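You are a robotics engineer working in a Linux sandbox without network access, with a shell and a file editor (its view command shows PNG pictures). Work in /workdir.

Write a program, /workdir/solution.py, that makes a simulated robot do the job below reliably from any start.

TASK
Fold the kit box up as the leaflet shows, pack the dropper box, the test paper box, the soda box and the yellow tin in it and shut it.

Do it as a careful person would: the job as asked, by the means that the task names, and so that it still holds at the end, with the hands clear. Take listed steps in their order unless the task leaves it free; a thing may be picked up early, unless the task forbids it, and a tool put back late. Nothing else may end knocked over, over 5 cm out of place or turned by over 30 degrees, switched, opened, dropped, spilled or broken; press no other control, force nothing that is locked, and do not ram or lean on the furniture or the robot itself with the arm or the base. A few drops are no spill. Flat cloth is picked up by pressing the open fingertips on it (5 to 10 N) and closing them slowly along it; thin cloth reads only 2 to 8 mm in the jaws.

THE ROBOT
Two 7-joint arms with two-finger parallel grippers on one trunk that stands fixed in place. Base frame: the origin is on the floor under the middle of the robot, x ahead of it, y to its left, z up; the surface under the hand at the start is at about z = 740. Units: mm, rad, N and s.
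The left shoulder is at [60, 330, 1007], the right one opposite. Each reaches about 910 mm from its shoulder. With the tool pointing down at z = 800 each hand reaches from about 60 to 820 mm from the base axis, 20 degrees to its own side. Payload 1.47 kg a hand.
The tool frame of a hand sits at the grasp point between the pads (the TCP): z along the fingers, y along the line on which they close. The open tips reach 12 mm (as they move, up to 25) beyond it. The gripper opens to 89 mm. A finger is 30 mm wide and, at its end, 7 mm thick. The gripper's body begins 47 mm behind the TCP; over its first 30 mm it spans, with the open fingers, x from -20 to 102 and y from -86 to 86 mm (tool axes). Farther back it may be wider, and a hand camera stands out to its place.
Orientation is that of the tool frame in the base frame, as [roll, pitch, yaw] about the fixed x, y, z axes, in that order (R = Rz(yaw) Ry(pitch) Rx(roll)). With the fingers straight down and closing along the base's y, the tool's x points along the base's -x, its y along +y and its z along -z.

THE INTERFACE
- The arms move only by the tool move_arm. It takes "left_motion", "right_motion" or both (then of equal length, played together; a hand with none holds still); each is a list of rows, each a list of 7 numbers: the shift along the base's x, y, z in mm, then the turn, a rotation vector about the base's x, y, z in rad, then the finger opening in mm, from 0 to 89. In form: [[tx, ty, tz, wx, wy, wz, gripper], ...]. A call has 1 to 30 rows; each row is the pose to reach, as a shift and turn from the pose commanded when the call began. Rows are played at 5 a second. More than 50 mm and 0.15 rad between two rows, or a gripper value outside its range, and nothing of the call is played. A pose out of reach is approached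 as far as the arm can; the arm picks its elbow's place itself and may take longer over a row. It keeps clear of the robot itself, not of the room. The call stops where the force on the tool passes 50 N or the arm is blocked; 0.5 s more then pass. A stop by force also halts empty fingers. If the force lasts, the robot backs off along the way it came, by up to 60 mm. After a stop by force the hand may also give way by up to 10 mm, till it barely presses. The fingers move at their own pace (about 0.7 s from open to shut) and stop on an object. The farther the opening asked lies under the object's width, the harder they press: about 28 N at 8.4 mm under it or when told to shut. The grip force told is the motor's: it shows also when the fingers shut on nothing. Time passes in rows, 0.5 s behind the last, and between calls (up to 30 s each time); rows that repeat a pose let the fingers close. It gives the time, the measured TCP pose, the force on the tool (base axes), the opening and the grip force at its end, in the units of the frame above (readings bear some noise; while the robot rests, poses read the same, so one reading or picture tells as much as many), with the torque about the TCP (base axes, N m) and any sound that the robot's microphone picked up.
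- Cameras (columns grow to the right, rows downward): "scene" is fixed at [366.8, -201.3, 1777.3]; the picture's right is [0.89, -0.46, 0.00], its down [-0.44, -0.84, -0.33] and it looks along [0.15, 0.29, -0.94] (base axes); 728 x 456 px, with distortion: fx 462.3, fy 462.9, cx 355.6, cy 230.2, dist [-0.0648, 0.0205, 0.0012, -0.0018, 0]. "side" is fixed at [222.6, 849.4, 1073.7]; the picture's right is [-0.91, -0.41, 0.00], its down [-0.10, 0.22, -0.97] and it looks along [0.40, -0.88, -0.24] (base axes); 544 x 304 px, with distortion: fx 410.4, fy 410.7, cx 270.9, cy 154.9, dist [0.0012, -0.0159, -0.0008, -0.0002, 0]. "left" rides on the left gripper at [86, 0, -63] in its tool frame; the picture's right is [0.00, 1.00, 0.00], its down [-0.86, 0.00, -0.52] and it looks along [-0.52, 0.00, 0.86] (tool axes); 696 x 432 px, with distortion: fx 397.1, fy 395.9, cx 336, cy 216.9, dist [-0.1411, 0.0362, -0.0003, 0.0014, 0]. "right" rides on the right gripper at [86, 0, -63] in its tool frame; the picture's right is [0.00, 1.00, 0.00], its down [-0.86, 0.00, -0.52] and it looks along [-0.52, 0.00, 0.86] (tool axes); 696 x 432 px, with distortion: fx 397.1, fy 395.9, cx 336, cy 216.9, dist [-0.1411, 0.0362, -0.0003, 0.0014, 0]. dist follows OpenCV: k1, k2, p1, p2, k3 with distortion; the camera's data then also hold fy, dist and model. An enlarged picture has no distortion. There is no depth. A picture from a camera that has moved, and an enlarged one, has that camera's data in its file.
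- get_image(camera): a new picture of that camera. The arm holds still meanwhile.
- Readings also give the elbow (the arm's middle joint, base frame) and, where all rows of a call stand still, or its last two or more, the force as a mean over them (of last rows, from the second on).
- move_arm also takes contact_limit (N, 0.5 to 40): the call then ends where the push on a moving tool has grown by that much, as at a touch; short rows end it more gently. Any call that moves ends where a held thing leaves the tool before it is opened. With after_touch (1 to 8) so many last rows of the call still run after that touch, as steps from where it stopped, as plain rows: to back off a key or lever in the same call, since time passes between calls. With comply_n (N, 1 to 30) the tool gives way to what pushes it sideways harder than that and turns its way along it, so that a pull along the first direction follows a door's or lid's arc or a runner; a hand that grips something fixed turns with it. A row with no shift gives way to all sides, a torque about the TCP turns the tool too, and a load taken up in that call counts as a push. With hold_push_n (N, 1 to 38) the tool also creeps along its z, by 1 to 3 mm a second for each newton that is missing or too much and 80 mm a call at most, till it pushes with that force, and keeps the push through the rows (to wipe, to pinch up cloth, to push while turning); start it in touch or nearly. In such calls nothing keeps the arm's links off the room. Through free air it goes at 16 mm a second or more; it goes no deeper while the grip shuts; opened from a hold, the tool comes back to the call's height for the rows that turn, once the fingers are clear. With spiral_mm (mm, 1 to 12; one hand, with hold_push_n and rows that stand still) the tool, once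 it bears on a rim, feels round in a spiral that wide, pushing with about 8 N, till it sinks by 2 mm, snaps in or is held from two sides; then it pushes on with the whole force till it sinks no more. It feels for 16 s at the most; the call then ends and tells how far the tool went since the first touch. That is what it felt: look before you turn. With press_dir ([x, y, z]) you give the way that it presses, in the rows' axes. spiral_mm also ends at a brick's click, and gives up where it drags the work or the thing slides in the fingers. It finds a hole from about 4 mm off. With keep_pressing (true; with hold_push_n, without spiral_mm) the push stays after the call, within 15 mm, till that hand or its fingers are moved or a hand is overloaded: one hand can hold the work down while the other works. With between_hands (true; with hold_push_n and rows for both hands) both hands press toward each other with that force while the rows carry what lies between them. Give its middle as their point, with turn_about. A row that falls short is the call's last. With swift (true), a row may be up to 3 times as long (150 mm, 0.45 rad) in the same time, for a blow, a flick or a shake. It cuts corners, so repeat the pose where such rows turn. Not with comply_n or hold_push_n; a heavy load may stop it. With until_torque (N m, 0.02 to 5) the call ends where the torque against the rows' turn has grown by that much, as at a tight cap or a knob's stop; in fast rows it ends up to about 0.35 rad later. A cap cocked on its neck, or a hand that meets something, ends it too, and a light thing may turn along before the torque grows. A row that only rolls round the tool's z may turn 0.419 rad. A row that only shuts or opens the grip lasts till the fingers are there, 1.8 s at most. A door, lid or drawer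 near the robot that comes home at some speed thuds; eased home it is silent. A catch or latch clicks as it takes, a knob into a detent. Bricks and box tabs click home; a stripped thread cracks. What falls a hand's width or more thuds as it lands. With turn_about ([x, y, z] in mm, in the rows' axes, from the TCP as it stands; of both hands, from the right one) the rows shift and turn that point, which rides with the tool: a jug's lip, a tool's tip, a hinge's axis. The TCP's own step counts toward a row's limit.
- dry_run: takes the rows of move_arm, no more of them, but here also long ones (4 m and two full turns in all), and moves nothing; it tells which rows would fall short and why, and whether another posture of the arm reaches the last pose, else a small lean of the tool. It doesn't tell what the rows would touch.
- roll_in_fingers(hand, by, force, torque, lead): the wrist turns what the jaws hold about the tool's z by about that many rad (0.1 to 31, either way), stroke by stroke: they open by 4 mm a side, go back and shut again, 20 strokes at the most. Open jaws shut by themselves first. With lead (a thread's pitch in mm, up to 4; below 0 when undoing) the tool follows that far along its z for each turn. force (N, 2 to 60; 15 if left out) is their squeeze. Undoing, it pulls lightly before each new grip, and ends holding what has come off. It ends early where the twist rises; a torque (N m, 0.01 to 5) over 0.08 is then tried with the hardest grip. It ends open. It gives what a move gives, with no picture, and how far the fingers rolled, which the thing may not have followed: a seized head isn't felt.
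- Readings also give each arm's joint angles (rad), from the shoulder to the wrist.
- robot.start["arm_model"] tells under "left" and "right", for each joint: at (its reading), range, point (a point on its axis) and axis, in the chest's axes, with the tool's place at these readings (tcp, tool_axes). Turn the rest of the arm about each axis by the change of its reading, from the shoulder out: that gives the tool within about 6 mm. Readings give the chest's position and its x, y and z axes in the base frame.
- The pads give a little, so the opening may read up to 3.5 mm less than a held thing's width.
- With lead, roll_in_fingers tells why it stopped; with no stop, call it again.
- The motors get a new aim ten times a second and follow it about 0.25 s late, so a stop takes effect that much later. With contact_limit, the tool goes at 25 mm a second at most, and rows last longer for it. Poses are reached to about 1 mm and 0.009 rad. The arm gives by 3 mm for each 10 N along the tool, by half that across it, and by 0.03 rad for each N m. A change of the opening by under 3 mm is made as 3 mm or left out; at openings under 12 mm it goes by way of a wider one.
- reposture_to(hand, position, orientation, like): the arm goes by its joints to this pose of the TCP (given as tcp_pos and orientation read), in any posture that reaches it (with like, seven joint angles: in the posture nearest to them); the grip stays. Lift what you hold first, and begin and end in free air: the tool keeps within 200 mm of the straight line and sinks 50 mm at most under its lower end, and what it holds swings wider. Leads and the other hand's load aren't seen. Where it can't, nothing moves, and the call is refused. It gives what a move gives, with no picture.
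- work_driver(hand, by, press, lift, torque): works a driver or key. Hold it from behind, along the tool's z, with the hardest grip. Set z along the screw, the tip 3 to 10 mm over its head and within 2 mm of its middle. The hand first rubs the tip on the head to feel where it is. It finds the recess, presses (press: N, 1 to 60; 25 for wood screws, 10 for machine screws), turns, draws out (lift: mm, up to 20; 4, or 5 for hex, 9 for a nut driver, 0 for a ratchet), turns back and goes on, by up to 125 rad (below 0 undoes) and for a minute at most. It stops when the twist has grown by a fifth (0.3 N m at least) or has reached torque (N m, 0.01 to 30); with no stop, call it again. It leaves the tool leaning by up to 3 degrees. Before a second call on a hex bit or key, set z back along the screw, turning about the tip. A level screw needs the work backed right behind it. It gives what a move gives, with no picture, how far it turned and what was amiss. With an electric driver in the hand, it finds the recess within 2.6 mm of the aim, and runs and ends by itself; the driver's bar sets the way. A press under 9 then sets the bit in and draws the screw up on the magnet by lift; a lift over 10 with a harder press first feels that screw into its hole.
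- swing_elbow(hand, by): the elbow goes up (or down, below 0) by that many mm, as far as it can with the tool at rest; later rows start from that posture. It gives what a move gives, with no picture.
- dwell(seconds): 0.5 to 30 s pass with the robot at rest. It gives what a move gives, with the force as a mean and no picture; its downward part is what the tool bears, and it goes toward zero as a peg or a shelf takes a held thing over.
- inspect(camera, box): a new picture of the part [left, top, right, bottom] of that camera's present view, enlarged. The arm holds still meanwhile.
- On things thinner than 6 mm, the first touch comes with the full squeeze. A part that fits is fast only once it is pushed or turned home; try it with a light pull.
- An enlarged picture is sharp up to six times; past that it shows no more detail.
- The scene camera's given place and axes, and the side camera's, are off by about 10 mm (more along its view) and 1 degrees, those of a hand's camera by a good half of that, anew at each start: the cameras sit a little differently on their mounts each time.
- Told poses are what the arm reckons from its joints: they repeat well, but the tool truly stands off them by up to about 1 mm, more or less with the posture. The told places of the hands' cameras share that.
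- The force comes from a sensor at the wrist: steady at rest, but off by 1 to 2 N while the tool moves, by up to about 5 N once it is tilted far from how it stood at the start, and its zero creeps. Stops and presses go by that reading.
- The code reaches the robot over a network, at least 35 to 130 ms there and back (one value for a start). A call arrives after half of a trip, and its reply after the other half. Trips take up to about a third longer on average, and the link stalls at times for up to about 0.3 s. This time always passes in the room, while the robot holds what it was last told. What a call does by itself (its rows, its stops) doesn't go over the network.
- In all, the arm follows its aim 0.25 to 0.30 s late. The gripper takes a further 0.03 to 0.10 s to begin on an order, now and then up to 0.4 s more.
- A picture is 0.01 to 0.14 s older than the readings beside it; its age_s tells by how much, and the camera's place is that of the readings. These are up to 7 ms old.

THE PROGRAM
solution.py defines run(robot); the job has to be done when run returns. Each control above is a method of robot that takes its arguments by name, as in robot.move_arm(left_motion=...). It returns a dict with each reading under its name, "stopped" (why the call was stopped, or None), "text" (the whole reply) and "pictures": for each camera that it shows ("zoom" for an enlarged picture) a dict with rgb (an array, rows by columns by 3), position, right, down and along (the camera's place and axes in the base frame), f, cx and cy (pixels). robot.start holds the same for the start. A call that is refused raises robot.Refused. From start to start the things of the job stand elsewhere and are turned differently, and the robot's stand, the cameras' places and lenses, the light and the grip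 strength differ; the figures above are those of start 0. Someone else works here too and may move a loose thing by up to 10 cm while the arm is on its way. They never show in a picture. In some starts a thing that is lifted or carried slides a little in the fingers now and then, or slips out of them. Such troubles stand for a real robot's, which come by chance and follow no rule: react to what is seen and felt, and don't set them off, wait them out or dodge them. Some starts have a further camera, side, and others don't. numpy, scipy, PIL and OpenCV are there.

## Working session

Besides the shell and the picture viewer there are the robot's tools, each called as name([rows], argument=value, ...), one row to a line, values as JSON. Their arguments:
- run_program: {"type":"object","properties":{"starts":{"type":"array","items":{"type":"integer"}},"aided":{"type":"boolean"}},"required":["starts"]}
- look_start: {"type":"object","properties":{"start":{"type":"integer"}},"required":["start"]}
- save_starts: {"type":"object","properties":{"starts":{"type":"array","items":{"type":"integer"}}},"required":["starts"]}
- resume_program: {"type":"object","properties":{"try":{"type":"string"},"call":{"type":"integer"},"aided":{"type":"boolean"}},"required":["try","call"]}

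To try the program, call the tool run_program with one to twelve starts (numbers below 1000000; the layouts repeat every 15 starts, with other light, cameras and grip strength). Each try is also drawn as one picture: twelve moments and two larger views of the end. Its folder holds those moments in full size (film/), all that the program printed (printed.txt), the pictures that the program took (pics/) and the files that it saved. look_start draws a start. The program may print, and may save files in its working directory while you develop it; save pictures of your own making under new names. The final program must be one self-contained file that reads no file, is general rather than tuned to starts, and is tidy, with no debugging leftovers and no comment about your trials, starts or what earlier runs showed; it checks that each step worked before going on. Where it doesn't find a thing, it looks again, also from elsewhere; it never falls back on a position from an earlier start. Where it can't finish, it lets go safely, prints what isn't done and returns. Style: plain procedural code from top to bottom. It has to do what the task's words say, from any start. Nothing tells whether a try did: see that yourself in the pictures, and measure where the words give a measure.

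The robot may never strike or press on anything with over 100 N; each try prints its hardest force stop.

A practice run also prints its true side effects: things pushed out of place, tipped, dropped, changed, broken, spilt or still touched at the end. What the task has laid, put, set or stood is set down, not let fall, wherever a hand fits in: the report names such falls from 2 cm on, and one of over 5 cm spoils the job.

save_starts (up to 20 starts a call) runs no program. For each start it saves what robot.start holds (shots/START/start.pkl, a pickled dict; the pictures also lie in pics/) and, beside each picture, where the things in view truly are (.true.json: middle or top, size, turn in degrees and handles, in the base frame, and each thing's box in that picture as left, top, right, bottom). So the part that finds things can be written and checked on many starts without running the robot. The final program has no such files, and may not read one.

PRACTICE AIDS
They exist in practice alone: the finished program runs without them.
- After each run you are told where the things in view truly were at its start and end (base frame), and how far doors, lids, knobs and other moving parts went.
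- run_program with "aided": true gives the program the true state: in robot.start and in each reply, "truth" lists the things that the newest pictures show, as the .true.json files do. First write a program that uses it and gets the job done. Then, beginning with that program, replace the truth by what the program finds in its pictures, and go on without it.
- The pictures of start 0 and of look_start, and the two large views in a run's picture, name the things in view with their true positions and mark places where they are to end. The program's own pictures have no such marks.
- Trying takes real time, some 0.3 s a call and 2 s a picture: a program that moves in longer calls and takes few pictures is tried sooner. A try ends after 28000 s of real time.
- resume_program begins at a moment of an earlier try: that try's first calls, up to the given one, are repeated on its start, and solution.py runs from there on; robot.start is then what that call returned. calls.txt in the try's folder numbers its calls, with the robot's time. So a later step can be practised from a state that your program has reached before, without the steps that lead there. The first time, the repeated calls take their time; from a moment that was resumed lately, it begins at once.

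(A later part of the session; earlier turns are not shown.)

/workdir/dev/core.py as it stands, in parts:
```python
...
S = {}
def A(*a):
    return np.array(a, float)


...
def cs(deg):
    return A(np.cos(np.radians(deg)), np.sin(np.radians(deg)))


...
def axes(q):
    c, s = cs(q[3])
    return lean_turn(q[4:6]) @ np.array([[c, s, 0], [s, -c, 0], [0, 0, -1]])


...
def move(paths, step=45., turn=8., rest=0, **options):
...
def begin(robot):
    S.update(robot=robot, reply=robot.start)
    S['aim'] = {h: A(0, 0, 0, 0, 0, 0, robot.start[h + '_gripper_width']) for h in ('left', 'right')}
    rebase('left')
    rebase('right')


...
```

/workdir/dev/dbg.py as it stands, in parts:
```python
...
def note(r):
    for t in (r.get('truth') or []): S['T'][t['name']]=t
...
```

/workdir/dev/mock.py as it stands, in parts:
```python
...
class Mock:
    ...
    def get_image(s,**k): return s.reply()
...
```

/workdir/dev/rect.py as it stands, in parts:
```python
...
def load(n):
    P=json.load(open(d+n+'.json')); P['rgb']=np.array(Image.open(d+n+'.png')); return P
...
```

View /workdir/v/top.png

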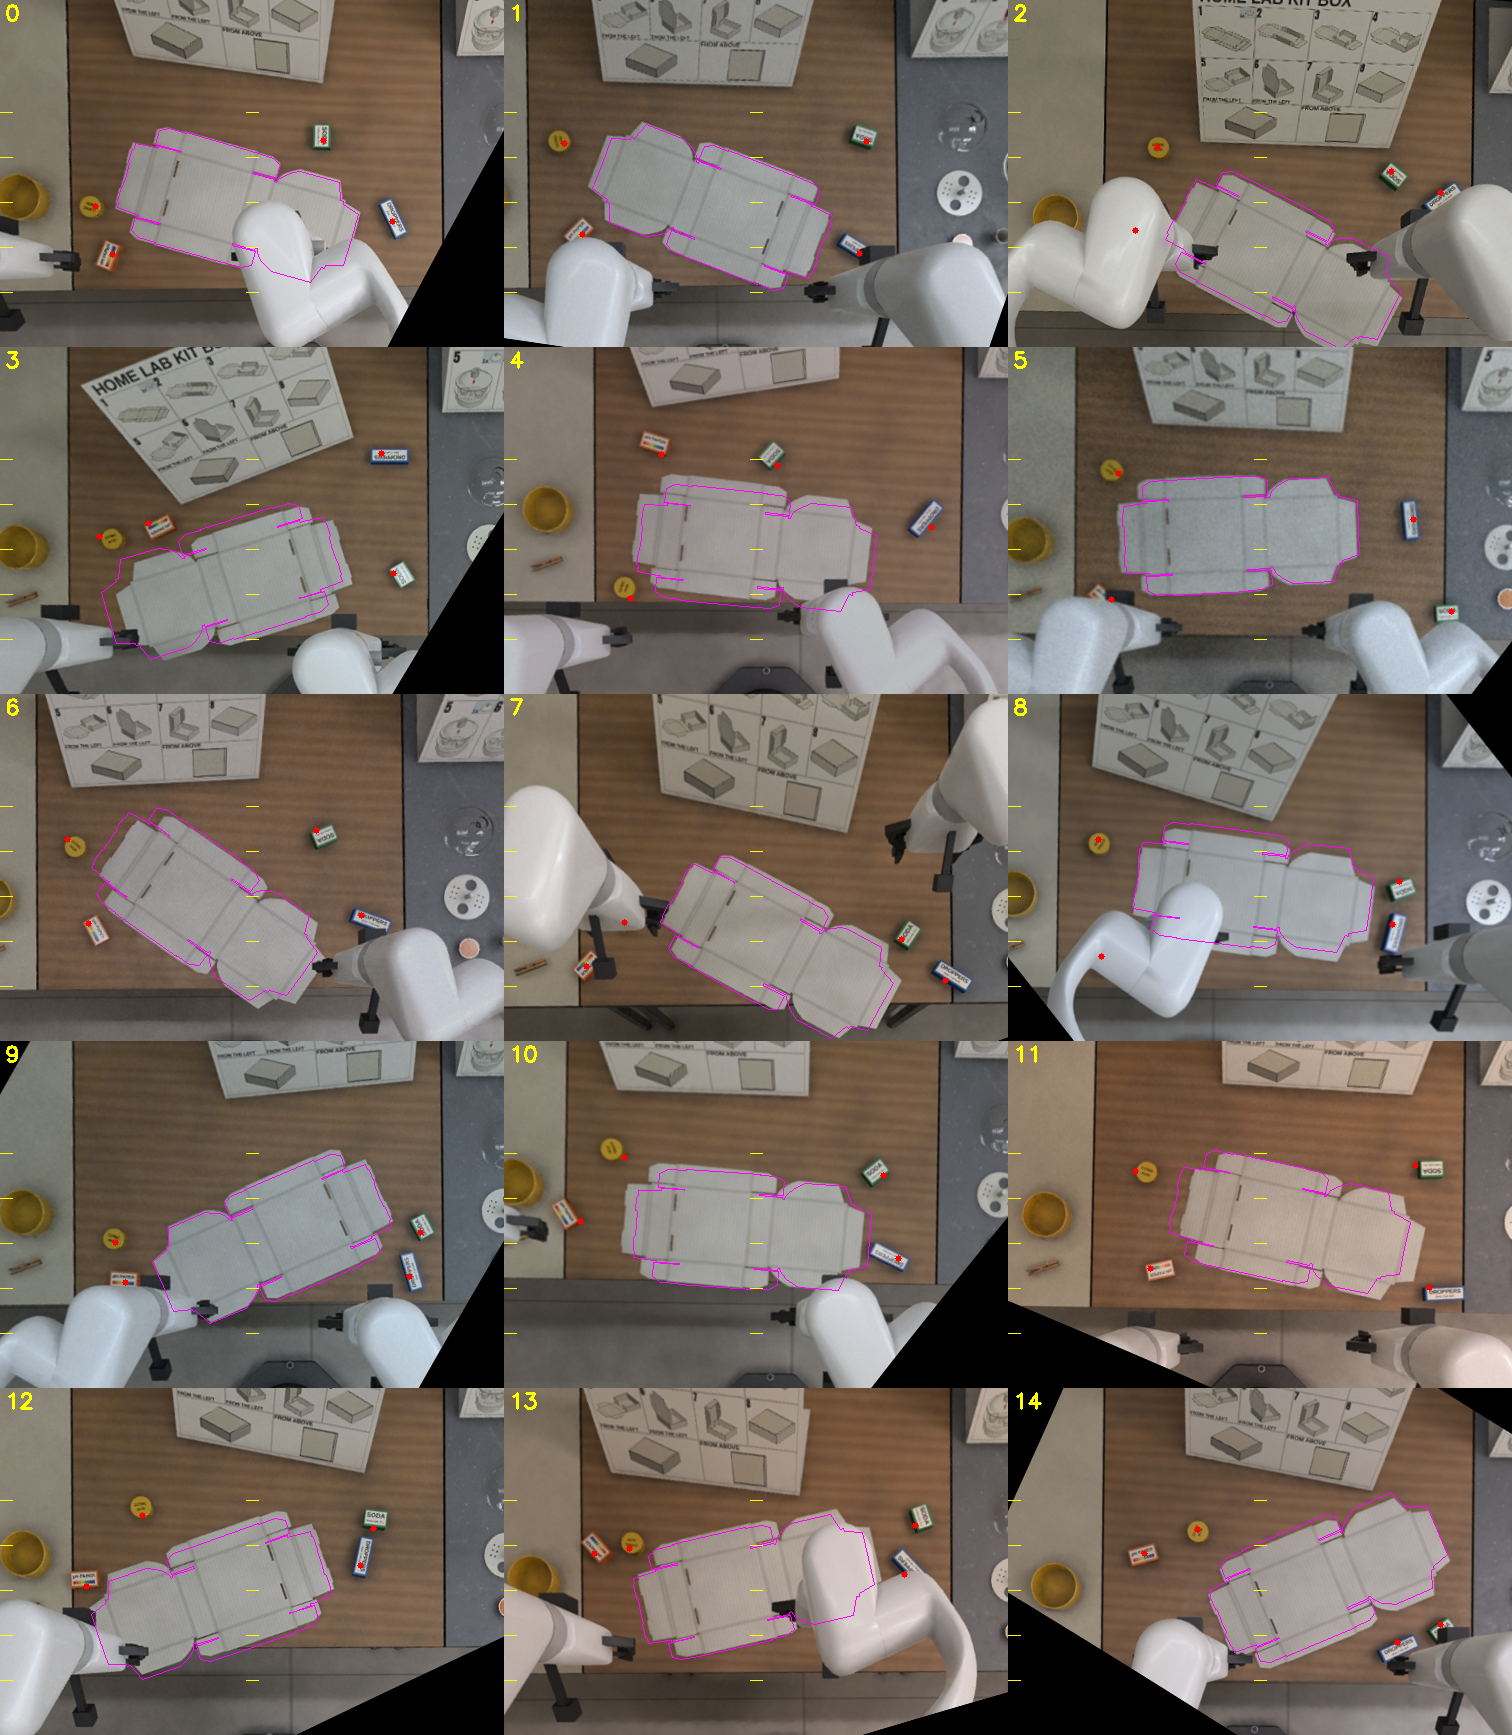

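```bash
cd /workdir && cat > dev/lay.py <<'E'
import json,glob,numpy as np
def layout(s):
    T={}
    for f in glob.glob(f'/workdir/shots/{s}/pics/*.true.json'):
        for t in json.load(open(f))['things']: T[t['name']]=t
    return T
if __name__=='__main__':
    for s in range(15):
        T=layout(s); b=T['kit box']; out='%2d box %s %4d |'%(s,b['centre'][:2],b['yaw'])
        for n in ('test paper box','yellow tin','dropper box','soda box'):
            if n in T:
                c=T[n]['centre']; d=np.hypot(c[0]-60,abs(c[1])-330); out+=' %s(%d,%d) y%d d%d'%(n[:2],c[0],c[1],T[n]['yaw'],d)
            else: out+=' %s?'%n[:2]
        print(out)
    print(sorted(T)); print(T['test paper box'],T['yellow tin'],T['dropper box'],T['soda box'])
E
python dev/lay.py; python - <<'E'
import pickle
d=pickle.load(open('/workdir/shots/5/start.pkl','rb')); print(list(d)); print(d['text'][:1500])
E
```

```text
 0 box [609.0, 100.0]  164 | te(485,311) y-23 d425 ye(592,348) y76 d532 dr(558,-312) y-155 d498 so(737,-159) y178 d698
 1 box [567.0, 30.0]  -21 | te(530,385) y-45 d473 ye(731,426) y12 d677 dr(487,-230) y58 d438 so(735,-245) y71 d680
 2 box [500.0, 9.0]  153 | te(538,276) y130 d481 ye(722,227) y-89 d669 dr(622,-401) y-53 d566 so(670,-293) y52 d611
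 3 box [546.0, -1.0]   17 | te(657,230) y116 d605 ye(630,339) y-72 d570 dr(813,-287) y89 d754 so(547,-315) y31 d487
 4 box [606.0, 70.0]  174 | te(811,211) y-107 d760 ye(492,278) y-19 d435 dr(648,-390) y141 d591 so(786,-47) y138 d779
 5 box [631.0, 114.0] -177 | te(488,331) y-132 d428 ye(768,315) y-132 d708 dr(666,-342) y-174 d606 so(462,-425) y-86 d413
 6 box [619.0, 162.0]  145 | te(541,363) y-152 d482 ye(727,409) y-132 d671 dr(557,-244) y-110 d504 so(746,-143) y113 d711
 7 box [517.0, 14.0]  151 | te(444,376) y136 d386 ye(542,292) y-56 d483 dr(414,-420) y-123 d365 so(505,-324) y-35 d445
 8 box [624.0, 86.0]  173 | te(466,352) y-124 d406 ye(726,359) y151 d666 dr(537,-294) y165 d478 so(634,-310) y110 d574
 9 box [634.0, -110.0]   23 | te(513,282) y-94 d455 ye(603,304) y-110 d543 dr(526,-351) y16 d466 so(625,-375) y28 d566
10 box [631.0, 80.0]  176 | te(649,391) y-147 d592 ye(791,293) y-157 d731 dr(567,-316) y64 d507 so(752,-283) y-51 d693
11 box [658.0, 4.0]  168 | te(544,243) y103 d491 ye(759,277) y-109 d701 dr(502,-376) y-86 d444 so(774,-345) y92 d714
12 box [600.0, 23.0]   19 | te(609,367) y-87 d550 ye(766,243) y-81 d711 dr(656,-242) y168 d602 so(738,-269) y-97 d680
13 box [596.0, 74.0] -167 | te(683,359) y41 d623 ye(693,281) y84 d634 dr(636,-329) y43 d576 so(745,-355) y-161 d685
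14 box [604.0, -87.0] -157 | te(683,257) y-74 d627 ye(736,138) y-19 d702 dr(485,-305) y-64 d425 so(525,-402) y-53 d470
['dropper box', 'kit box', 'kit box back wall', 'kit box front wall', 'kit box inner wall', 'kit box inside', 'kit box left front ear', 'kit box lid', 'kit box right back ear', 'kit box right front ear', 'kit box right lid wing', 'kit box right side', 'kit box wall top', 'soda box', 'test paper box', 'yellow tin']
{'name': 'test paper box', 'centre': [683.0, 257.0, 749.0], 'size': [60.0, 36.0, 19.0], 'yaw': -74.0, 'tilt': 0, 'foot_top_z': [740.0, 759.0], 'box': [427, 263, 482, 305]} {'name': 'yellow tin', 'centre': [736.0, 138.0, 749.0], 'size': [46.0, 46.0, 19.0], 'yaw': -19.0, 'tilt': 0, 'foot_top_z': [740.0, 759.0], 'box': [338, 298, 375, 333]} {'name': 'dropper box', 'centre': [485.0, -305.0, 750.0], 'size': [85.0, 30.0, 20.0], 'yaw': -64.0, 'tilt': 0, 'foot_top_z': [740.0, 760.0], 'box': [-28, 113, -12, 143]} {'name': 'soda box', 'centre': [525.0, -402.0, 750.0], 'size': [50.0, 38.0, 20.0], 'yaw': -53.0, 'tilt': 0, 'foot_top_z': [740.0, 760.0]}
['stopped', 'text', 'time', 'left_tcp_pos', 'left_orientation', 'left_wrist_force', 'left_ft_torque', 'left_gripper_width', 'left_gripper_force', 'left_joint angles', 'left_elbow', 'right_tcp_pos', 'right_orientation', 'right_wrist_force', 'right_ft_torque', 'right_gripper_width', 'right_gripper_force', 'right_joint angles', 'right_elbow', 'chest position', 'chest axes', 'pictures', 'arm_model']
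time: 0.0
left_tcp_pos: [427.5, 176.8, 999.8]
left_orientation: [-3.142, 0.0, 3.141]
left_wrist_force: [0.0, 0.0, 0.0]
left_ft_torque: [0.0, 0.0, 0.0]
left_gripper_width: 88.7
left_gripper_force: 0.1
left_joint angles: [0.675, -0.267, -0.255, 2.215, -0.072, 1.187, -2.684]
left_elbow: [45.9, 358.1, 1303.0]
right_tcp_pos: [425.3, -183.4, 1016.5]
right_orientation: [3.141, 0.002, -3.14]
right_wrist_force: [0.0, 0.0, 0.0]
right_ft_torque: [0.0, 0.0, 0.0]
right_gripper_width: 88.7
right_gripper_force: 0.0
right_joint angles: [1.424, -0.48, -0.873, 2.175, -0.375, 1.307, -2.431]
right_elbow: [84.0, -440.0, 1281.9]
chest position: [-0.1, -0.0, 1007.0]
chest axes: [[1.0, 0.0004, 0.0], [-0.0004, 1.0, 0.0], [0.0, 0.0, 1.0]]
```

View /workdir/shots/5/pics/000_left.png

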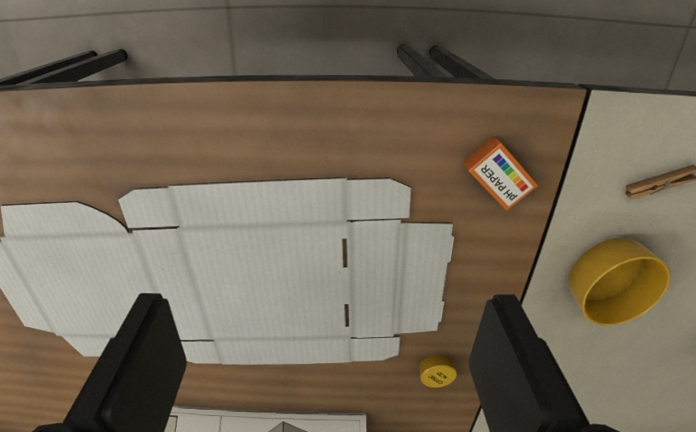

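```bash
cd /workdir && cat > dev/s1.py <<'E'

import pickle
ITEMS=('test paper box','yellow tin','dropper box','soda box')
def view(x,y,height,heading,lean,g=89):
    q=A(x,y,740+height,heading,*(cs(heading)*lean),g)
    q[:3]-=axes(q)@A(86,0,-63)
    return q
def keep(cam,tag):
    r=S['robot'].get_image(camera=cam); note(r)
    S['log'].append(dict(tag=tag,cam=cam,P=r['pictures'][cam],pos=r[cam+'_tcp_pos'],ori=r[cam+'_orientation'],g=r[cam+'_gripper_width'],truth=r.get('truth')))
def run(robot):
    begin(robot); note(robot.start); S['log']=[]
    for c in ('left','right'):
        r=robot.start; S['log'].append(dict(tag='start',cam=c,P=r['pictures'][c],pos=r[c+'_tcp_pos'],ori=r[c+'_orientation'],g=r[c+'_gripper_width'],truth=r.get('truth')))
    side={'left':1,'right':-1}
    for tag,f in (('a',lambda s:view(430,170*s,480,180,-0.25)),('b',lambda s:view(560,330*s,400,90*s,0)),('c',lambda s:view(590,190*s,520,0,-0.6))):
        move({h:[f(s)] for h,s in side.items()},rest=3)
        for h in side: keep(h,tag)
    if S.get('mock'): return
    for pair in (('test paper box','dropper box'),('yellow tin','soda box')):
        P={}
        for h,n in zip(side,pair):
            t=S['T'][n]; c=A(*t['centre'][:2]); d=c-A(60,330*side[h]); r=np.linalg.norm(d)
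            hd=t['yaw'] if n!='yellow tin' else 180
            if cs(hd)@A(-1,-0.5*side[h])<0: hd+=180
            P[h]=[A(*c,870,hd,*(-d/r*max(r-690,0)/240),89)]
        if np.linalg.norm(P['left'][0][:2]-P['right'][0][:2])<330:
            for h,n in zip(side,pair):
                back=S['aim'][h].copy(); move({h:P[h]},rest=3); keep(h,n); move({h:[back]})
        else:
            move(P,rest=3)
            for h,n in zip(side,pair): keep(h,n)
    pickle.dump(dict(log=S['log'],T=S['T']),open('survey.pkl','wb'))
    print(S['reply']['time'])
E
cat dev/core.py dev/dbg.py dev/s1.py > solution.py && python dev/mock.py 2>&1 | tail
```

```text
    call 1 LIMIT 0.01 right j7
time 14.399999999999988 calls 4
```

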